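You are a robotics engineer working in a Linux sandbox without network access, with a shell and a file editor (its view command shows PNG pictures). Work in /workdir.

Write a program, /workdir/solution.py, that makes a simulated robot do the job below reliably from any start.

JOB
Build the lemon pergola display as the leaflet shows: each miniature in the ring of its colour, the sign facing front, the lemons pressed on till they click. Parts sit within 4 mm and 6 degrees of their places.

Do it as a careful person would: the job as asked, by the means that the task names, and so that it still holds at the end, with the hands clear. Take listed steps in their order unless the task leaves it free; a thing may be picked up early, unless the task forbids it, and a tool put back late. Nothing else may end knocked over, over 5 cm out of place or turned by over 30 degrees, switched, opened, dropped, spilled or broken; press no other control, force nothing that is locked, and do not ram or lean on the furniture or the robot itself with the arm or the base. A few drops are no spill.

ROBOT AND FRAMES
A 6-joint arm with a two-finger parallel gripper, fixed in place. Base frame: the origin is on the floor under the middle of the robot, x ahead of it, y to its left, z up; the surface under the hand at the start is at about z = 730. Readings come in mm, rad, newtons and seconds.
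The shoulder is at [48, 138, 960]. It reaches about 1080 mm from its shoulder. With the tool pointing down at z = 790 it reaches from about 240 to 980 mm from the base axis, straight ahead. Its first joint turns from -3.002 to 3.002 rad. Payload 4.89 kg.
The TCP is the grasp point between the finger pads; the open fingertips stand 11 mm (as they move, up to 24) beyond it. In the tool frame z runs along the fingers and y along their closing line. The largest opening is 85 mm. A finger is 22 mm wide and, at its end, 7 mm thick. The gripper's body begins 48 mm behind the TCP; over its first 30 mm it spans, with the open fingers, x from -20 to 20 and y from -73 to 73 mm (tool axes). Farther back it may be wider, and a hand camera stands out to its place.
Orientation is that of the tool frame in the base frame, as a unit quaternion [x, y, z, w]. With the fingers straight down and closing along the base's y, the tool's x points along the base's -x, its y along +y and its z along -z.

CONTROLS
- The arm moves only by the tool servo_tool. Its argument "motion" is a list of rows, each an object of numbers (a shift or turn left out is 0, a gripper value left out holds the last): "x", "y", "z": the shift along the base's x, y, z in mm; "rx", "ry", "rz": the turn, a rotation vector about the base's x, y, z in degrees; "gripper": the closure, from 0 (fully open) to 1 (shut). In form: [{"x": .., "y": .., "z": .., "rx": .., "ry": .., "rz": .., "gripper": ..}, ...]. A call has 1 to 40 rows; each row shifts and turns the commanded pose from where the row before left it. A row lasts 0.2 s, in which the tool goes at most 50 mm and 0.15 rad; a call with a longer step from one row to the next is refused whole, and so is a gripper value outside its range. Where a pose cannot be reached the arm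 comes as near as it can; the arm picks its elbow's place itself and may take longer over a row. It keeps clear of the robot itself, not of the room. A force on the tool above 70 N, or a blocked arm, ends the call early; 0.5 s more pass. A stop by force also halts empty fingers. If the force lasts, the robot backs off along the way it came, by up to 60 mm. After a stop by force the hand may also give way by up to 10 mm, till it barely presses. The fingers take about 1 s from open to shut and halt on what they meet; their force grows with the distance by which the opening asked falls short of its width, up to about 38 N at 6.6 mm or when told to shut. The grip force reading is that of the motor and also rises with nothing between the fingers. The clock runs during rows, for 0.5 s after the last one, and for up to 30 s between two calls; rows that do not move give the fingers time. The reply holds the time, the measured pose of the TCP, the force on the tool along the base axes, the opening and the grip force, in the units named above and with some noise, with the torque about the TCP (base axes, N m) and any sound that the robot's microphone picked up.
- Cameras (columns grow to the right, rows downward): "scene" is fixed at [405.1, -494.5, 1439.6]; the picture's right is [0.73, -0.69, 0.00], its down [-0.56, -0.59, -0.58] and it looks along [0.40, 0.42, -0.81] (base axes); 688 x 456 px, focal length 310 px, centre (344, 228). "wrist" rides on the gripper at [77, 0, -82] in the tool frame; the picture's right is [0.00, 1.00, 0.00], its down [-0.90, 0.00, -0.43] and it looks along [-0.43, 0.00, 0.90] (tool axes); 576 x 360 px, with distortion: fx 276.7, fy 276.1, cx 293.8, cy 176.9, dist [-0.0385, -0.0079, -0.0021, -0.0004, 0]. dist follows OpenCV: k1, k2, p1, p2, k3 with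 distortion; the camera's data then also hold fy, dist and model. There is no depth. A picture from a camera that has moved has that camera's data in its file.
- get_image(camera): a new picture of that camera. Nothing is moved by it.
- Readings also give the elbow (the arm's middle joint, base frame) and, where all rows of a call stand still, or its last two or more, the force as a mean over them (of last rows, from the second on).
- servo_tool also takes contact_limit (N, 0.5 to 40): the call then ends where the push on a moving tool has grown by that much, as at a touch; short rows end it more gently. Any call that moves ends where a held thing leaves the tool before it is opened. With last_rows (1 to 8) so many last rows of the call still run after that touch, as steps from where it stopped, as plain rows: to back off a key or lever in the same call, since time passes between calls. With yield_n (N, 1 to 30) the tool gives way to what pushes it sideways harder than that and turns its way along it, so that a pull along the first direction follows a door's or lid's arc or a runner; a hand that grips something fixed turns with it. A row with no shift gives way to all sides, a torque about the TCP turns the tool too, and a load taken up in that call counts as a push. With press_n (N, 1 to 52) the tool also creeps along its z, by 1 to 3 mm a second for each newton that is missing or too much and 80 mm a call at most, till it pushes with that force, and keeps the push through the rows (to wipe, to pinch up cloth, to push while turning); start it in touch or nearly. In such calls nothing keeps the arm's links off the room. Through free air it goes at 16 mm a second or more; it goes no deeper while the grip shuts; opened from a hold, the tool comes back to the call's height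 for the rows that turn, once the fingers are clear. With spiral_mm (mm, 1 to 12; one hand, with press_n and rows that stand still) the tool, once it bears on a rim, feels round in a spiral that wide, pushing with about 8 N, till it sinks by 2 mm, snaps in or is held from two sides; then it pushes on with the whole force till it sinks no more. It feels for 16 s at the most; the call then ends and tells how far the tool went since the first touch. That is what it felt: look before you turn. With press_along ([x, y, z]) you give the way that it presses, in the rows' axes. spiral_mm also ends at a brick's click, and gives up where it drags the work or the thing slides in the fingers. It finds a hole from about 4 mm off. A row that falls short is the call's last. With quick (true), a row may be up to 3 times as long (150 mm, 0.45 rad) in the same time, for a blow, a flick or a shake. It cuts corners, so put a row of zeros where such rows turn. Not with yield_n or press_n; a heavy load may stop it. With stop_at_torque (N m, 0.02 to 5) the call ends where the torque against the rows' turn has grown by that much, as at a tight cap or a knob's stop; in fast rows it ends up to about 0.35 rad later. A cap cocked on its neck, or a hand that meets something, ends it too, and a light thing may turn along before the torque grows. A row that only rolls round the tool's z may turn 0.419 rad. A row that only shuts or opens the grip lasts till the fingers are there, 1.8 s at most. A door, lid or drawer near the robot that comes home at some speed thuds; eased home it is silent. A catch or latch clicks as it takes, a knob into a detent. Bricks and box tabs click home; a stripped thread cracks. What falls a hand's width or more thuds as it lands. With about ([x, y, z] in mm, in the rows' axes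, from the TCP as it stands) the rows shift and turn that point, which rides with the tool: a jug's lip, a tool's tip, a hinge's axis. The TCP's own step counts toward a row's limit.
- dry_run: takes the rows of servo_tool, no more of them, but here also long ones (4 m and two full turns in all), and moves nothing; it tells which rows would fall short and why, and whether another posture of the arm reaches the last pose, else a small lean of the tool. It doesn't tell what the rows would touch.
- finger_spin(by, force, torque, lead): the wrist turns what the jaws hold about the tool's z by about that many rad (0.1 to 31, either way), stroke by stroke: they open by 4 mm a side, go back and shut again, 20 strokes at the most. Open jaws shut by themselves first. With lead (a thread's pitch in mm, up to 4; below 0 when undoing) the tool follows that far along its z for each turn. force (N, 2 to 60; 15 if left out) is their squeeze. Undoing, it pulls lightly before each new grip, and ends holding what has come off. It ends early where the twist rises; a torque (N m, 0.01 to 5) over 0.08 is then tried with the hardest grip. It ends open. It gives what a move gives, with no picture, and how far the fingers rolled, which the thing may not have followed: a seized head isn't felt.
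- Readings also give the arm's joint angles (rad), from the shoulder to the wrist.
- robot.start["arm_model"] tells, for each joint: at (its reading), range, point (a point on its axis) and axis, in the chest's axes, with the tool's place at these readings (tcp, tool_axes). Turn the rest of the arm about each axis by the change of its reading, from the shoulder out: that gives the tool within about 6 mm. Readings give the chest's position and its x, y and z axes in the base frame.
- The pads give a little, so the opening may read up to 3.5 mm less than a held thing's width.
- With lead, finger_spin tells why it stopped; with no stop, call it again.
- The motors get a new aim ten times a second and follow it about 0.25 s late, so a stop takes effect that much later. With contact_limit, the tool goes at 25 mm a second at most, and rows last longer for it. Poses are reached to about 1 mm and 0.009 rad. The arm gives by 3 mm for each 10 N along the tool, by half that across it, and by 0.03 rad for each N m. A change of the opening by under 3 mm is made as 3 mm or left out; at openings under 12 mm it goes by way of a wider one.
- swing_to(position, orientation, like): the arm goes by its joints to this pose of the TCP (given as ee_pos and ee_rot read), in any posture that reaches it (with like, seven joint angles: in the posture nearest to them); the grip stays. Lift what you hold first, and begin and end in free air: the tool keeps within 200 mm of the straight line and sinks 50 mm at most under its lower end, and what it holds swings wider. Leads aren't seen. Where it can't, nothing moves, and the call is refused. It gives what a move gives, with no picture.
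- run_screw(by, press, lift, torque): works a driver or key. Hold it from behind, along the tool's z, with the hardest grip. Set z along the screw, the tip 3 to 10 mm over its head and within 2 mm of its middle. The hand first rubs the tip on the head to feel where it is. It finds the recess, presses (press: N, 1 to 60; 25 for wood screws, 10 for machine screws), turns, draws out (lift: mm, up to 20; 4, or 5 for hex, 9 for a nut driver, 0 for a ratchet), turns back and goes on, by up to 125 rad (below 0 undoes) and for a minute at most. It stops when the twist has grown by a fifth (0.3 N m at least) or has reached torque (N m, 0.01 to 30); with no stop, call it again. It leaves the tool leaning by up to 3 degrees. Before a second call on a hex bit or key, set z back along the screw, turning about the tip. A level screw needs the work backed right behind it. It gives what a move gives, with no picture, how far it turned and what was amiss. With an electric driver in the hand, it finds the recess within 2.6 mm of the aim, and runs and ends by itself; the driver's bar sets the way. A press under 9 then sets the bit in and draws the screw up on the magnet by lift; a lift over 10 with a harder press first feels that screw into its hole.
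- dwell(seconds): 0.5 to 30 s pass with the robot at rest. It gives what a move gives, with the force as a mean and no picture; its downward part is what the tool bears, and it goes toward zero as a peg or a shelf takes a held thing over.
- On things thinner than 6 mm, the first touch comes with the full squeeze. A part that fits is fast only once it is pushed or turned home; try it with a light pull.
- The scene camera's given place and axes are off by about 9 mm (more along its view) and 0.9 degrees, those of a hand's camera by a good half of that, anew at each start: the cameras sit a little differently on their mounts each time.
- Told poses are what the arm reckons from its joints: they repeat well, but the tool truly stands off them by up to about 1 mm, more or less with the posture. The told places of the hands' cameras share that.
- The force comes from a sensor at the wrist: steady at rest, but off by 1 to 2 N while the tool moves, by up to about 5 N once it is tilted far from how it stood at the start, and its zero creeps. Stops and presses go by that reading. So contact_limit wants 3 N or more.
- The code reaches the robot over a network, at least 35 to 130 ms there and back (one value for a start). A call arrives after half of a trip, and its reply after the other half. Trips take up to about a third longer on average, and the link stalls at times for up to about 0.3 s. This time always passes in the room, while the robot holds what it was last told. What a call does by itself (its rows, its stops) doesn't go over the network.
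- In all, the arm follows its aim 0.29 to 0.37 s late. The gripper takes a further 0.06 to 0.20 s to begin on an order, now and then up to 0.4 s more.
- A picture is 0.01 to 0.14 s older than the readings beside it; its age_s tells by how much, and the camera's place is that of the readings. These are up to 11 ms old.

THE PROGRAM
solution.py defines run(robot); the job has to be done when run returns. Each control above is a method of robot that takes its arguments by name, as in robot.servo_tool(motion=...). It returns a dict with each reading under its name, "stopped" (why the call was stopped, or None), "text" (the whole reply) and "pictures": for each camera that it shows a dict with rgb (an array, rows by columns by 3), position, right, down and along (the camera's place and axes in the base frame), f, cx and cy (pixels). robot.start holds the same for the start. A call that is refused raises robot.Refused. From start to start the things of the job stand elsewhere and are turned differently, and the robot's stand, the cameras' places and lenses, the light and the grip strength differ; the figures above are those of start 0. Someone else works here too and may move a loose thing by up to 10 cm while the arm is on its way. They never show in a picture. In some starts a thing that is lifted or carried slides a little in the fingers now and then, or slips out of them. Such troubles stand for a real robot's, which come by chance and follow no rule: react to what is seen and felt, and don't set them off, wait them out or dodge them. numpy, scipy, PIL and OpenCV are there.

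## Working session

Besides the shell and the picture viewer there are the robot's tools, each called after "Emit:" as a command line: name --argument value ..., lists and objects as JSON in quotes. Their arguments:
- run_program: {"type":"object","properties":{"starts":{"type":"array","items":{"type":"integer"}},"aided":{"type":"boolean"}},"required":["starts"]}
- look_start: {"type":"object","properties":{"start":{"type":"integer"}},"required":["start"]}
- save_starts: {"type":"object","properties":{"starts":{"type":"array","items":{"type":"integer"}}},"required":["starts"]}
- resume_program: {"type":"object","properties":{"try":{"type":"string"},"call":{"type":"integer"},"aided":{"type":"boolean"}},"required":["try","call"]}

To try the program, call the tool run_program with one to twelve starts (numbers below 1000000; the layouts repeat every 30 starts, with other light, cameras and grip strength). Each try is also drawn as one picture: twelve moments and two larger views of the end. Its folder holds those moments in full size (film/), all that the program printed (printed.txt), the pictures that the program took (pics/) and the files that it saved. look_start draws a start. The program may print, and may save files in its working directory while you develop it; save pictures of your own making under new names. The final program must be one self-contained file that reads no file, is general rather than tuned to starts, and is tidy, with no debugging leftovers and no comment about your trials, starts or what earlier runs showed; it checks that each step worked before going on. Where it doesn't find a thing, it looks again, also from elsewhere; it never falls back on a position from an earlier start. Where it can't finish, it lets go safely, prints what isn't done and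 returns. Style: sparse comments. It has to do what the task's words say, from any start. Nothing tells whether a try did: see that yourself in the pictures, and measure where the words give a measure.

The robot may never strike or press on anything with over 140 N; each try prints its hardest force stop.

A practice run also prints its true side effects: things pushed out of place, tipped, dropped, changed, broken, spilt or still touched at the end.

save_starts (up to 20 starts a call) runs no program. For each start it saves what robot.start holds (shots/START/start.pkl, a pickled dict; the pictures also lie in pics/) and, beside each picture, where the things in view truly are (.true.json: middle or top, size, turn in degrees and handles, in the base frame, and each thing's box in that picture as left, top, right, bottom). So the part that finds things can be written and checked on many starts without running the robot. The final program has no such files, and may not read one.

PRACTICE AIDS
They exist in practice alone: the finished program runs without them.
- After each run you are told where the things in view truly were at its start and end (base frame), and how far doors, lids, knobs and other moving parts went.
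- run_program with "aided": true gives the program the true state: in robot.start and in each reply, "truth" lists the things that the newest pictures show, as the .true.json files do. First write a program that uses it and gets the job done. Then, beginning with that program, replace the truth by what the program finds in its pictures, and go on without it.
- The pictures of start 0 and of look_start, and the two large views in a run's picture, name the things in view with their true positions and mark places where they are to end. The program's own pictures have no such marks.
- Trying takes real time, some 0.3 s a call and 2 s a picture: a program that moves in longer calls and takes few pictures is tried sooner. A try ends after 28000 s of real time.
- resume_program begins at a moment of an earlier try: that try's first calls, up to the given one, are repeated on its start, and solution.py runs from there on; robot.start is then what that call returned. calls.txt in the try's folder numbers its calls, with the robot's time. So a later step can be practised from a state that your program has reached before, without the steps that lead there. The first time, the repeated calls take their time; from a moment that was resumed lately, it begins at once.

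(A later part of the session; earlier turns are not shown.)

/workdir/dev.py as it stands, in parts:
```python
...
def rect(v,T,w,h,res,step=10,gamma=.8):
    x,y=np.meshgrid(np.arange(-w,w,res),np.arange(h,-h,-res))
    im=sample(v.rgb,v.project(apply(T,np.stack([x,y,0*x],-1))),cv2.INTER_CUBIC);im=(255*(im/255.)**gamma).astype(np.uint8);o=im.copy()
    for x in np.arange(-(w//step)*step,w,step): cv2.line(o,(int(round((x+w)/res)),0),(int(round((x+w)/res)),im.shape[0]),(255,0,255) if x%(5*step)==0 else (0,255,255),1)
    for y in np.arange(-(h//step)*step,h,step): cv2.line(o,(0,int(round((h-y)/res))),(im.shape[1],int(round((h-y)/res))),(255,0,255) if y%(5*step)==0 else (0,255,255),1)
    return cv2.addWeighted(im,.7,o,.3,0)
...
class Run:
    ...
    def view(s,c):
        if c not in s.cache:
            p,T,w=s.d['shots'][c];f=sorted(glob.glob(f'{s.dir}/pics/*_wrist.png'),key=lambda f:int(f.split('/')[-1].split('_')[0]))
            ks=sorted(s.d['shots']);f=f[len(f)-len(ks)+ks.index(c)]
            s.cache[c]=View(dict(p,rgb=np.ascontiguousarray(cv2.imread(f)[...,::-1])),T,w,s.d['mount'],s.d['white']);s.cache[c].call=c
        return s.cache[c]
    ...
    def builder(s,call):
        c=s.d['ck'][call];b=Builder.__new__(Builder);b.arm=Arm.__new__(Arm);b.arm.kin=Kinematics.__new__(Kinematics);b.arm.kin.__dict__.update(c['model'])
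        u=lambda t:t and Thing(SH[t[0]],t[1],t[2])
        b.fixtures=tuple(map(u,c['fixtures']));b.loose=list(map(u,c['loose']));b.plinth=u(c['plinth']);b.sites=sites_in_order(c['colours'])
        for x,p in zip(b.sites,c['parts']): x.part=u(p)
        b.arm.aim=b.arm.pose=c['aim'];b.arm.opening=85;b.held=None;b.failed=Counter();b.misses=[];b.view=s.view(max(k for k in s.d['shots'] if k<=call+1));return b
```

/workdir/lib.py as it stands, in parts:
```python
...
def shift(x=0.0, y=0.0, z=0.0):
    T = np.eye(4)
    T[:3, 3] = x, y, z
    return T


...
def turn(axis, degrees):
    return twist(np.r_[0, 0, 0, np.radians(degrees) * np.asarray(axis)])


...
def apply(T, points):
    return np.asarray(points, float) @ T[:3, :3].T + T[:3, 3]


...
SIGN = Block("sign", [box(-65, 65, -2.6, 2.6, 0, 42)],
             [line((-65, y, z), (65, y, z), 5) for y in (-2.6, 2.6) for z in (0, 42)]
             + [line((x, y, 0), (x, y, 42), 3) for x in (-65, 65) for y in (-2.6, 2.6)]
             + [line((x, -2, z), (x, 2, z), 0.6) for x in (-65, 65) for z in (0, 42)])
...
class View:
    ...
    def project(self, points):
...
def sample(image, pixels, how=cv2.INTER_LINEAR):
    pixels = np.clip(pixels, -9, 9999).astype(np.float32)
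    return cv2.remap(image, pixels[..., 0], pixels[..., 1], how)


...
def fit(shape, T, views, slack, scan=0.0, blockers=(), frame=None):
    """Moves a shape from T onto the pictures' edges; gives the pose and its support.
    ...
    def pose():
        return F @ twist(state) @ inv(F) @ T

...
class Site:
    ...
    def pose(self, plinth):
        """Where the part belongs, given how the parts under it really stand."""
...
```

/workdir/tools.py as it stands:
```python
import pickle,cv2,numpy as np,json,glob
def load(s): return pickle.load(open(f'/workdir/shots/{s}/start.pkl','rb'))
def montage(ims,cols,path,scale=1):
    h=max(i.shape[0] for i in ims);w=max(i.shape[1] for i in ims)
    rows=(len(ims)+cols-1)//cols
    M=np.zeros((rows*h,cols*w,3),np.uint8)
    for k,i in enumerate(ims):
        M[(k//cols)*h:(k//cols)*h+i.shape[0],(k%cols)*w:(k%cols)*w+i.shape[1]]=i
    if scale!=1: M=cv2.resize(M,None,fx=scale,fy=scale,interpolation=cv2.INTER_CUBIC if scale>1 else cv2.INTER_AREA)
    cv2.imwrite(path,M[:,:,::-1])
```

```bash
cd /workdir && sed -n 300,600p src/h_build.py
```

```text
        if not seated() and entered() and (isinstance(shape, Turned) or (attempt >= 2 and shape is not RAFTER)):
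            arm.push(26 if shape in (BOTTLE, POST) else 18, high() + 15)
            note('pushed hard', 'high', high(), (apply(arm.pose, foot) - apply(T, foot))[:2], arm.reply["force"], arm.reply["wrist_torque"])  # DEV
        if shape is LEMON and not seated() and high() < 6:
            # It may be let go for a harder press only if it really is on the pin.
            part = refit(self.in_hand(), [self.look()], self.standing(), 6.0, 0.5)
            return norm(part.pose[:3, 3] - apply(T, foot) - 2 * Z) < 4.5
        return seated() if shape is LEMON else -7 < high() < (5 if shape is BOTTLE else 3.2)

    def put(self, site, place):
        """Carries the held part over its place and works it in."""
        top = max(apply(t.pose, t.shape.skin)[:, 2].max() for t in self.built())
        above = self.raised(place, place[2, 3] + top + 20 - apply(place, self.load())[:, 2].min())
        for attempt in range(len(JOGS)):
            self.track(self.sight(above)[1:])
            if self.insert(site, attempt):
                return
            self.arm.go(shift(z=site.sink + 14) @ self.arm.aim, 4)
        raise Trouble(f"the {self.held} does not go in")

    def press_home(self, site):
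        """Presses on top of a part with the shut fingers, a lemon until it clicks."""
        arm, part = self.arm, site.part
        tall = part.shape.skin[:, 2].max()
        top = apply(part.pose, (0, 0, tall))
        tools = [(0, shift(*top) @ downward(yaw, pitch) @ shift(z=-fingertip(0)))
                 for yaw in range(0, 360, 15) for pitch in (0, 10)]
        T = self.best_pose(tools, 0, self.obstacles(part), 20, 30)[1]
        if T is None:
            return
        self.travel(T @ shift(z=-BACK))
        arm.grip(0)
        arm.creep(shift(z=8) @ T, fingertip(0) * Z)
        arm.push(4, 30)
        seated, clicks = apply(site.pose(self.plinth.pose), (0, 0, tall))[2], arm.clicks
        note('touch', apply(arm.pose, fingertip(0) * Z)[2] - seated, arm.reply["force"])  # DEV
        for force in (20, 35, 50) if part.shape is LEMON else (20, 35):
            arm.send([arm.aim] * 6, press_n=force, press_along=[0, 0, -1])
            high = apply(arm.pose, fingertip(0) * Z)[2] - seated
            note('press', force, 'high', high, arm.reply["force"], arm.clicks - clicks)  # DEV
            if arm.clicks > clicks or (part.shape is not LEMON and high < 1):
                break
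        arm.resync()
        arm.go(shift(z=BACK) @ arm.aim, 10)
        arm.resync()
        site.clicked = part.shape is LEMON and arm.clicks > clicks

    def bears(self, site):
        return any(site in other.on for other in self.sites if other.part)

    def judge(self, site, views, slack):
        """What the views tell of a placed part: it is "good", "high", "astray" or "gone"; None where they are unclear."""
        part, shape = site.part, site.shape
        nominal, blockers = self.plinth.pose @ site.plan, self.standing(part)
        guesses = [(0, part.pose), (0.03, site.pose(self.plinth.pose))]
        if not self.bears(site):
            guesses.append((0.06, shift(z=site.sink / 2) @ guesses[1][1]))
        fits = [(doubt, refit(Thing(shape, T, part.colour), views, blockers, 3.0)) for doubt, T in guesses]
        seen = max(fits, key=lambda f: merit_of(f[1], views, blockers) - f[0])[1]
        merit = merit_of(seen, views, blockers)
        T = nearest_variant(shape, seen.pose, nominal)
        off = seen.middle - apply(nominal, shape.middle)
        askew = np.degrees(norm(rotvec(T @ inv(nearest_variant(shape, nominal, T)))))
        note('measure', part, inv(self.plinth.pose)[:3, :3] @ off, askew, 'merit', merit, things=[seen], views=views)  # DEV
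        if merit < shape.likely:
            shown = np.mean([view.sees(apply(part.pose, shape.core), blockers) for view in views])
            faint = support(shape, seen.pose, views, blockers)[0] < 0.45
            return "gone" if merit < 0.2 and faint and shown > 0.4 else None
        part.pose = T
        in_line = norm(off[:2]) < (5 if site.on else 3) and askew < 4.8
        if site.clicked or (in_line and abs(off[2]) < slack):
            return "good"
        return "high" if shape is LEMON or (in_line and askew < 3 and off[2] > 0 and shape is not RAFTER) else "astray"

    def confirm(self, site, slack=2.0):
        """Checks that the part sits in its place, and presses it home where it stands high."""
        views, verdict = [self.look()], None
        for presses in range(3):
            views.append(self.look_at(site.part, views))
            self.track(views[-2:])
            verdict = self.judge(site, views[-2:], slack if presses == 0 else 3.2)
            if site.shape is LEMON and not site.clicked and verdict != "gone":
                verdict = "high"
            if verdict == "high" and presses < 2:
                self.press_home(site)
                views = [self.look()]
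            elif verdict:
                break
        site.doubtful = verdict != "good"
        if verdict and site.doubtful and not self.bears(site) and (site.shape is not LEMON or verdict == "gone"):
            self.loose.append(site.part)
            site.part, site.clicked = None, False
        if verdict == "gone":
            raise Trouble(f"the {site} has fallen")

    def review(self):
        """Looks at the whole display from three sides, and near by at each part that does not seem right."""
        views = []
        for _ in range(3):
            views.append(self.look_at(Thing(DISPLAY, self.plinth.pose), views, 270))
        self.track(views)
        for site in self.sites:
            if site.doubtful or (not self.bears(site) and self.judge(site, views, 3.2) not in ("good", None)):
                self.confirm(site, 3.2)

    def direct(self, thing, site):
        """The plan that takes a part straight to its place, or None."""
        if thing.kind == site.kind and not quarter_of(thing) and not self.lying_on(thing):
            return self.plan(thing, variants(site.shape, site.pose(self.plinth.pose)), site.sink + 15, bound=16)
        return None

    def choose(self, site):
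        """The loose part to take next: one that lies in the site's way, or else the handiest one for it."""
        def cost(thing):
            return -1 if on_end(thing) else (self.direct(thing, site) or [99])[0]

        room = np.vstack([apply(shift(z=z) @ site.pose(self.plinth.pose), site.shape.skin) for z in (0, 15, 30)])
        things = ([t for t in self.loose if gap(t.boxes, room) < 1]
                  or [t for t in self.loose if t.kind == site.kind])
        if not things:
            raise Trouble(f"no {Thing(site.shape, None, site.colour)} is to be seen")
        return min(things, key=cost)

    def stopovers(self, thing, site):
        """Sets of poses in which to leave a part, first those from which it can go straight to the site."""
        shape, quarter = thing.shape, quarter_of(thing)
        turns = [turn(Y, tilt) for tilt in {BOTTLE: (0, 90), LEMON: (0, 103), POST: (90,)}.get(shape, ())]
        turns = turns or [turn(X, 90 * quarter)]
        if thing.kind == site.kind:
            boxes, goals = self.obstacles(thing), variants(shape, site.pose(self.plinth.pose))
            holds = [hold for hold in holds_for(shape) if self.best_pose(
                [(hold.cost, T @ hold.tool) for T in goals], hold.opening, boxes, site.sink + 15, 8)[0] < 8]
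            # A bar that lies on the wrong face is stood on its end, where it can be taken from another side.
            for R in [turn(Y, 90)] if quarter else turns:
                handy = (T for T in self.free_places(thing, R)[:360]
                         if all(self.effort(Thing(shape, shift(x) @ T), boxes, 9, holds, 0) < 9 for x in (20, 0)))
                yield chain.from_iterable(variants(shape, T) for T in handy) if quarter else handy
        for R in turns:
            yield self.free_places(thing, R)

    def to_come(self, thing):
        """The boxes of the parts that are yet to be placed, up to the last one of a thing's kind."""
        last = max(k for k, site in enumerate(self.sites) if site.shape is thing.shape)
        return boxes_of(Thing(site.shape, self.plinth.pose @ site.plan) for site in self.sites[:last + 1] if not site.part)

    def staging(self, thing, site):
        """The plan that takes a part to a stopover, or None."""
        if self.effort(thing, self.obstacles(thing)) >= 30:
            return None
        plans = []
        for goals in self.stopovers(thing, site):
            plans += filter(None, [self.plan(thing, list(islice(goals, 96)), LIFT, 35, later=self.to_come(thing))])
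            if plans and (plans[-1][0] < 16 or thing.shape is not LEMON):
                break
        return min(plans, key=lambda plan: plan[0], default=None)

    def precarious(self):
        """The lemons on the brink of a tray, from where a jolt could send them off the table; the worst first."""
        def brink(thing):
            inside = [tray.shape.boxes[0][1] - np.abs(apply(inv(tray.pose), thing.middle)) for tray in self.fixtures[2:]]
            return abs(max(room[:2].min() for room in inside) - 2)

        front = self.fixtures[0].pose[0, 3] + 200
        return sorted((t for t in self.loose if t.shape is LEMON and prone(t) and brink(t) < 10 and t.middle[0] < front),
                      key=brink)

    def urgent(self, site):
        """A loose part to move first: it may roll away, or would be hard to take once more of the display stands."""
        for thing in [] if site.shape is LEMON else self.precarious():
            if self.staging(thing, site):
                return thing
        boxes = self.obstacles(*self.loose)
        for thing in self.loose:
            later = self.effort(thing, boxes + self.to_come(thing))
            if later > 15 or (later > 8 and self.effort(thing, boxes) < later - 5):
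                note('hemmed in', thing, thing.middle, later)  # DEV
                if not self.lying_on(thing) and self.staging(thing, site):
                    return thing
        return None

    def rearrange(self, thing, site, views):
        """Moves a part that can't go straight to its place, or else one that is in its way."""
        for other in self.lying_on(thing) or [thing] + self.neighbours(thing, 40)[:3]:
            if other is not thing or self.view is not views[-1]:
                views = self.inspect(other)
            plan = self.staging(other, site)
            if plan:
                _, hold, pick, place = plan
                note('stage', other, plan[0], 'tilts', angle(pick[:3, 2], -Z), angle(place[:3, 2], -Z), 'open', hold.opening, hold.tool[:3, 3], 'to', place[:3, 3])  # DEV
                self.pick(other, hold, pick, views)
                return self.set_down(place @ inv(hold.tool))
        raise Trouble(f"the {thing} can't be taken")

    def gauge(self, site):
        """Measures anew what a site rests on, since that has some play."""
        spot = Thing(site.shape, site.pose(self.plinth.pose))
        views = [self.look_at(spot)]
        views.append(self.look_at(spot, views))
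        self.track(views)
        for below in site.on:
            self.judge(below, views, 3.2)

    def advance(self, site):
        """Fills a site, or prepares for that."""
        thing = self.urgent(site)
        if thing:
            return self.rearrange(thing, site, self.inspect(thing))
        if site.shape is LEMON:
            self.gauge(site)
        thing = self.choose(site)
        views = self.inspect(thing)
        plan = self.direct(thing, site)
        if plan is None:
            return self.rearrange(thing, site, views)
        _, hold, pick, place = plan
        note('plan', plan[0], 'tilts', angle(pick[:3, 2], -Z), angle(place[:3, 2], -Z), 'open', hold.opening, hold.tool[:3, 3])  # DEV
        self.pick(thing, hold, pick, views)
        clicks = self.arm.clicks
        self.put(site, place)
        site.part, site.clicked = self.release(), site.shape is LEMON and self.arm.clicks > clicks
        self.confirm(site)

    def let_go(self):
        """Puts a part that is still in the fingers back where it came from, or else on a bare spot."""
        if self.holding():
            for goal in [self.origin] + self.free_places(self.in_hand(), placed(self.origin, 0))[:12]:
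                with suppress(Trouble):
                    return self.set_down(goal)
            if self.holding():
                self.arm.push(4, 400)
                self.loose.append(self.release())
        self.held = None

    def build(self):
        """Works until all sites are filled and looked over, or one step has failed too often."""
        tries, lost = Counter(), False
        while True:
            site = next((site for site in self.sites if not site.part), None)
            tries[site] += 1
            if tries[site] > (12 if site else 3):
                return
            try:
                if lost:
                    self.let_go()
                    self.survey()
                    lost = False
                checkpoint(self)  # DEV
                self.hold = None
                if site:
                    self.advance(site)
                else:
                    self.review()
                    if not self.wanted():
                        return
            except Trouble as trouble:
                note('TROUBLE', trouble); self.troubles += 1  # DEV
                if self.troubles > MAX_TROUBLES: return  # DEV
                self.trouble, lost = trouble, True
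                self.failed[self.hold] += 1

    def stand_back(self):
        with suppress(Trouble):
            self.let_go()
            self.travel(placed(downward(), apply(self.fixtures[0].pose, (20, 60, 330))), 85)


def run(robot):
    builder = Builder(robot)
    builder.troubles = 0  # DEV
    try:
        builder.settle_in()
    except Trouble as trouble:
        print(f"Nothing is built: {trouble}.")
        return
    builder.build()
    builder.stand_back()
    for site in builder.sites:
        if site.part and site.doubtful:
            print(f"Not sure: the {site} may not sit right.")
    missing = Counter(str(Thing(shape, None, colour)) for shape, colour in builder.wanted())
    if missing:
        print(f"Not placed: {', '.join(f'{count} x {name}' for name, count in missing.items())}; {builder.trouble}.")
    else:
        print("All parts are placed.")


MAX_TROUBLES = 7  # DEV
```

Emit:
resume_program --try "032_start23" --call 157

```text
start 23: the program ran to its end; ended at 370 s after 40 calls; force stops 0; side effects: none; picture: runs/037_start23/film.png
truly, at the start (base frame, mm): tiled pergola plinth middle [770.0, -127.0, 744.0], turned -84.0 degrees; chestnut post middle [867.0, 270.0, 831.0], turned -93.0 degrees; chestnut post middle [864.0, 202.0, 831.0], turned -93.0 degrees; chestnut post middle [860.0, 134.0, 831.0], turned -93.0 degrees; chestnut post middle [857.0, 66.0, 831.0], turned -93.0 degrees; notched beam middle [905.0, -482.0, 754.0], turned -94.0 degrees; notched beam middle [857.0, -478.0, 754.0], turned -94.0 degrees; pergola rafter middle [724.0, -353.0, 754.0], turned -94.0 degrees; pergola rafter middle [720.0, -403.0, 754.0], turned -94.0 degrees; pergola rafter middle [717.0, -453.0, 754.0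], turned -94.0 degrees; pergola rafter middle [713.0, -503.0, 754.0], turned -94.0 degrees; lemon display miniature middle [764.0, 115.0, 789.0], turned -80.0 degrees; melon display miniature middle [772.0, 286.0, 789.0], turned -113.0 degrees; pistachio display miniature middle [762.0, 58.0, 789.0], turned -69.0 degrees; aniseed display miniature middle [767.0, 172.0, 789.0], turned -91.0 degrees; berry display miniature middle [783.0, 226.0, 789.0], turned 59.0 degrees
truly, at the end (base frame, mm): tiled pergola plinth middle [770.0, -127.0, 744.0], turned -84.0 degrees; chestnut post middle [867.0, 270.0, 831.0], turned -93.0 degrees; chestnut post middle [864.0, 202.0, 831.0], turned -93.0 degrees; chestnut post middle [860.0, 134.0, 831.0], turned -93.0 degrees; chestnut post middle [857.0, 66.0, 831.0], turned -93.0 degrees; notched beam middle [905.0, -483.0, 754.0], turned -94.0 degrees; notched beam middle [857.0, -479.0, 754.0], turned -94.0 degrees; pergola rafter middle [724.0, -354.0, 754.0], turned -94.0 degrees; pergola rafter middle [720.0, -404.0, 754.0], turned -94.0 degrees; pergola rafter middle [716.0, -454.0, 754.0], turned -94.0 degrees; pergola rafter middle [713.0, -504.0, 754.0], turned -94.0 degrees; lemon display miniature middle [766.0, -41.0, 803.0], turned -104.0 degrees; melon display miniature middle [771.0, -84.0, 801.0], turned -167.0 degrees; pistachio display miniature middle [776.0, -127.0, 801.0], turned -108.0 degrees; aniseed display miniature middle [779.0, -168.0, 801.0], turned -131.0 degrees; berry display miniature middle [784.0, -211.0, 801.0], turned 5.0 degrees
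Not placed: 1 x sign, 4 x post, 2 x beam, 4 x rafter, 4 x lemon; a part would not stay in its place.
calls 197 cpu 26
```

```bash
cd /workdir && cat runs/037_start23/log.txt | cut -c1-200; cat t43.py; cat t45.py; cat dev.py
```

```text
 163  296.2 inspect sign [706.4 -576.5 756.8] [-0.5 -3.6 -4.3] tilt 5.73 merit 0.83
 166  303.9 hover [0.1 0.4 0.4] merit 0.43
 168  309.1 shut 5.80 [0.1 2.8 0.4] [0.2 0.3 0.0]
 196  346.6 surveyed 15 15 [-0.0 -0.1 0.1]
 196  346.6 --- checkpoint 5 cpu 25.87
from dev import *
import sys
r=Run(sys.argv[1]);pt=np.array(eval(sys.argv[2]),float);lo,hi=int(sys.argv[3]),int(sys.argv[4]);size=int(sys.argv[5]) if len(sys.argv)>5 else 160
tiles=[]
for c in sorted(r.d['shots']):
    if lo<=c<=hi:
        v=r.view(c)
        if v.inside(v.project(pt[None]),-20)[0] and (pt-v.eye)@v.pose[:3,2]>0:
            im=crop(v,[],pt,size,2).copy();cv2.putText(im,str(c),(5,20),0,.7,(255,0,255),2);cv2.circle(im,(size,size),3,(255,0,255),-1);tiles.append(im)
n=max(1,1280//(2*size));tiles=tiles[-3*n:]
while len(tiles)%n: tiles.append(tiles[0]*0)
cv2.imwrite('tmp/a.png',np.vstack([np.hstack(tiles[i:i+n]) for i in range(0,len(tiles),n)])[...,::-1]);print('ok')
from dev import *
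import sys
r=Run(sys.argv[1]);tiles=[]
for c in sys.argv[2:]:
    v=r.view(int(c));im=v.rgb.copy();cv2.putText(im,c,(5,20),0,.7,(255,0,255),2);tiles.append(im);print(c,v.tool[:3,3],v.tool[:3,2],v.tool[:3,0],v.opening)
if len(tiles)%2: tiles.append(tiles[0]*0)
cv2.imwrite('tmp/a.png',np.vstack([np.hstack(tiles[i:i+2]) for i in range(0,len(tiles),2)])[...,::-1])
import glob,pickle,json,time
from tools import montage,load
LIB=''.join(open(f).read() for f in sorted(glob.glob('/workdir/src/[a-y]_*.py')))
open('/workdir/lib.py','w').write(LIB)
from lib import *
np.set_printoptions(suppress=True,precision=2,linewidth=200)
def oldviews(run,mount):
    out=[]
    for s in pickle.load(open(f'/workdir/runs/{run}/shots.pkl','rb')):
        if 'wrist' not in s['pictures']: continue
        r=s['state'];T=placed(twist(np.r_[0,0,0,Rotation.from_quat(r['ee_rot']).as_rotvec()]),r['ee_pos'])
        out.append(View(s['pictures']['wrist'],T,r['gripper_width'],mount,220.))
    return out
def draw(view,items=(),k=2,mask=False,blockers=(),gamma=1):
    im=cv2.resize((255*(view.rgb/255.)**gamma).astype(np.uint8),None,fx=k,fy=k,interpolation=cv2.INTER_CUBIC)
    if mask:
        m=cv2.resize(view.free,None,fx=k,fy=k)>.5
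        im[m!=ndimage.binary_erosion(m,border_value=1)]=(255,0,255)
    cols=[(0,255,0),(255,0,255),(0,255,255),(255,0,0),(0,0,255),(255,255,0)]
    for i,(sh,T) in enumerate(items):
        P,_=outline_in(view,sh,T,blockers)
        for u in view.project(apply(T,P)): cv2.circle(im,tuple(int(round(c*16)) for c in (u+.5)*k-.5),12 if k<3 else 18,cols[i%6],-1,cv2.LINE_AA,4)
    return im
def crop(view,items,pt,size=100,k=4,**kw):
    im=draw(view,items,k,**kw);u=((view.project(np.array(pt,float))+.5)*k).astype(int);s=size*k//2
    im=np.pad(im,((s+400,s+400),(s+400,s+400),(0,0)));u=np.clip(u,-400,[576*k+400,360*k+400])+400
    return im[u[1]:u[1]+2*s,u[0]:u[0]+2*s]
def survey(s,run='006'):
    S=pickle.load(open(f'/workdir/runs/{run}_start{s}/shots.pkl','rb'))
    M,P=pickle.load(open(f'/workdir/runs/{run}_start{s}/cal.pkl','rb'))
    vs=oldviews(f'{run}_start{s}',M)
    w=np.median(sample(vs[1].rgb,vs[1].project(apply(P,np.array([[[x,y,0] for x in range(-80,81,10) for y in (-35,45,60)]]))))[0],0)
    for v in vs: v.adjust(M,w)
    truth={}
    for x in S:
        for t in x.get('truth',[]): truth[(t['name'],tuple(t['centre']))]=t
    return vs,P,list(truth.values())
def rect(v,T,w,h,res,step=10,gamma=.8):
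    x,y=np.meshgrid(np.arange(-w,w,res),np.arange(h,-h,-res))
    im=sample(v.rgb,v.project(apply(T,np.stack([x,y,0*x],-1))),cv2.INTER_CUBIC);im=(255*(im/255.)**gamma).astype(np.uint8);o=im.copy()
    for x in np.arange(-(w//step)*step,w,step): cv2.line(o,(int(round((x+w)/res)),0),(int(round((x+w)/res)),im.shape[0]),(255,0,255) if x%(5*step)==0 else (0,255,255),1)
    for y in np.arange(-(h//step)*step,h,step): cv2.line(o,(0,int(round((h-y)/res))),(im.shape[1],int(round((h-y)/res))),(255,0,255) if y%(5*step)==0 else (0,255,255),1)
    return cv2.addWeighted(im,.7,o,.3,0)
SH={s.name:s for s in (PLINTH,BEAM,RAFTER,SIGN,BOTTLE,POST,LEMON,TABLE,LEAFLET,RACK_TRAY,RAIL_TRAY,DISPLAY)}
def things(s): return [Thing(SH[n],T,c) for n,T,c in pickle.load(open(f'/workdir/tmp/F{s}.pkl','rb'))]
import lib as _lib
def _note(*a,**k): pass
_lib.note=_note
class Run:
    def __init__(s,name):
        s.dir=(glob.glob(f'/workdir/runs/{name}*')or[name])[0];s.d=pickle.load(open(s.dir+'/dump.pkl','rb'));s.log=s.d['log'];s.cache={}
    def view(s,c):
        if c not in s.cache:
            p,T,w=s.d['shots'][c];f=sorted(glob.glob(f'{s.dir}/pics/*_wrist.png'),key=lambda f:int(f.split('/')[-1].split('_')[0]))
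            ks=sorted(s.d['shots']);f=f[len(f)-len(ks)+ks.index(c)]
            s.cache[c]=View(dict(p,rgb=np.ascontiguousarray(cv2.imread(f)[...,::-1])),T,w,s.d['mount'],s.d['white']);s.cache[c].call=c
        return s.cache[c]
    def entries(s,key,name=None,lo=0,hi=1e9):
        for text,ths,calls in s.log:
            if key in text and lo<=int(text.split()[0])<=hi and (name is None or ths[0][0]==name): yield text,[Thing(SH[n],T,c) for n,T,c in ths],[s.view(c) for c in calls]
    def builder(s,call):
        c=s.d['ck'][call];b=Builder.__new__(Builder);b.arm=Arm.__new__(Arm);b.arm.kin=Kinematics.__new__(Kinematics);b.arm.kin.__dict__.update(c['model'])
        u=lambda t:t and Thing(SH[t[0]],t[1],t[2])
        b.fixtures=tuple(map(u,c['fixtures']));b.loose=list(map(u,c['loose']));b.plinth=u(c['plinth']);b.sites=sites_in_order(c['colours'])
        for x,p in zip(b.sites,c['parts']): x.part=u(p)
        b.arm.aim=b.arm.pose=c['aim'];b.arm.opening=85;b.held=None;b.failed=Counter();b.misses=[];b.view=s.view(max(k for k in s.d['shots'] if k<=call+1));return b
```

View /workdir/runs/037_start23/film.png

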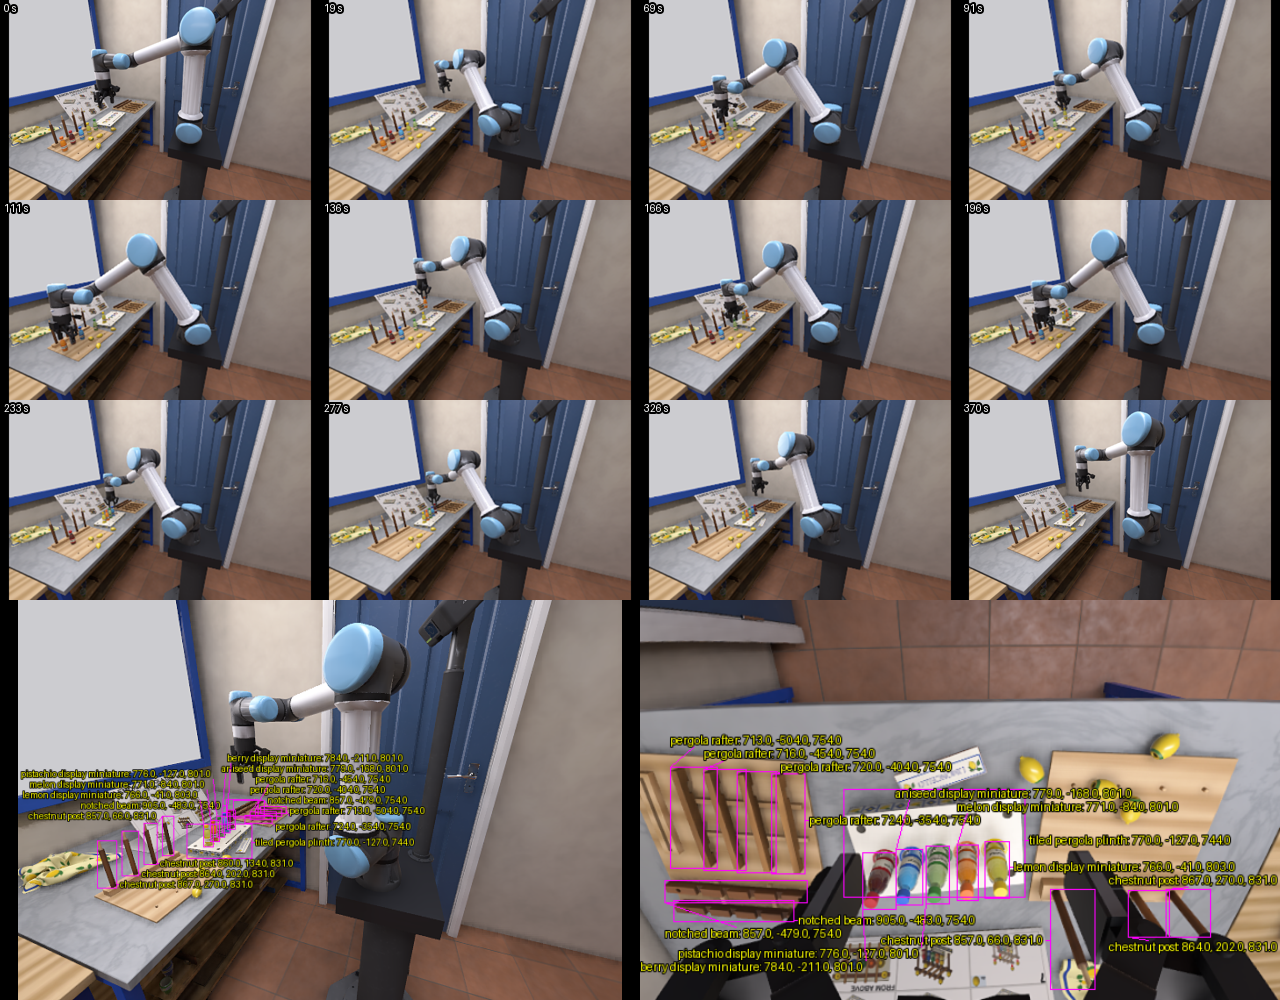

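```bash
cd /workdir && python3 t43.py 037 "640,-125,735" 170 196 160
```

```text
ok
```

View /workdir/tmp/a.png

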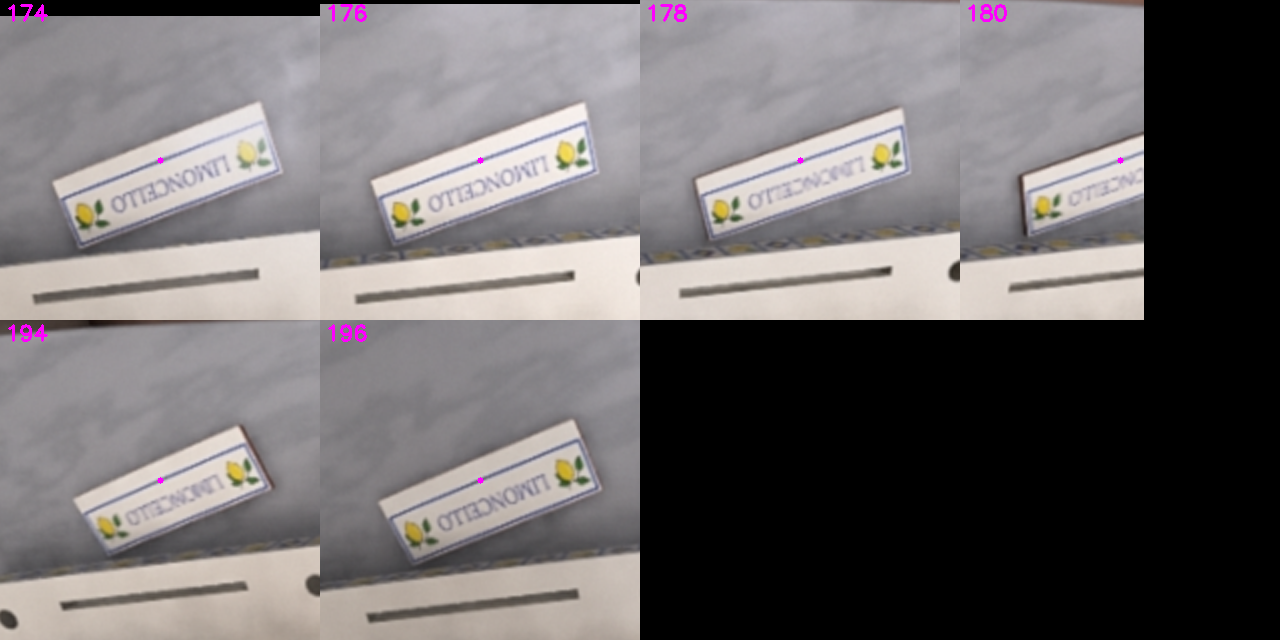

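```bash
cd /workdir && cat > t52.py <<'E'
from dev import *
r=Run('037');vs=[r.view(c) for c in (174,176,178,194,196)]
b=r.builder(196);print([(str(t),t.middle) for t in b.loose if t.shape is SIGN], b.fixtures[0].pose[:3,3])
T=shift(640,-125,b.fixtures[0].pose[2,3]+2.6)@turn(Z,-70)@turn(X,-90)@shift(z=-12)
T,m=fit(SIGN,T,vs,(6,6,1,0.01,0.01,0.05),12);print(T,m)
ims=[rect(v,T@shift(0,-2.6,21)@turn(X,90),70,30,1/9,gamma=1) for v in vs[1:3]]
cv2.imwrite('tmp/a.png',np.vstack(ims)[...,::-1])
for v in vs:
    for p in [(-54,-2.6,28),(54,-2.6,28),(0,-2.6,5),(0,-2.6,26),(0,-2.6,11)]:
        print(sample(v.hsv,v.project(apply(T,[p]))[None])[0][0],end=' ')
    print()
E
python3 t52.py
```

```text
[('sign', array([548.38, -35.64, 754.39]))] [ 548.93 -143.25  729.88]
[[   0.33    0.      0.94  629.44]
 [  -0.94    0.      0.33 -128.08]
 [   0.     -1.      0.    732.65]
 [   0.      0.      0.      1.  ]] 0.7972949039276256
[131.52   0.04   1.01] [53.9   0.63  0.76] [209.31   0.02   1.07] [230.74   0.12   0.97] [225.75   0.17   0.88] 
[82.4   0.09  0.99] [55.09  0.62  0.77] [208.27   0.03   1.16] [230.32   0.11   1.05] [225.27   0.17   0.96] 
[76.29  0.1   0.94] [54.16  0.62  0.85] [209.07   0.03   1.11] [232.52   0.11   1.  ] [224.89   0.16   0.95] 
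[62.53  0.14  0.9 ] [55.29  0.57  0.71] [190.13   0.01   1.06] [237.7    0.09   0.92] [226.48   0.14   0.86] 
[68.74  0.09  0.83] [53.82  0.58  0.66] [131.84   0.     0.94] [236.31   0.1    0.82] [228.29   0.13   0.76] 
```

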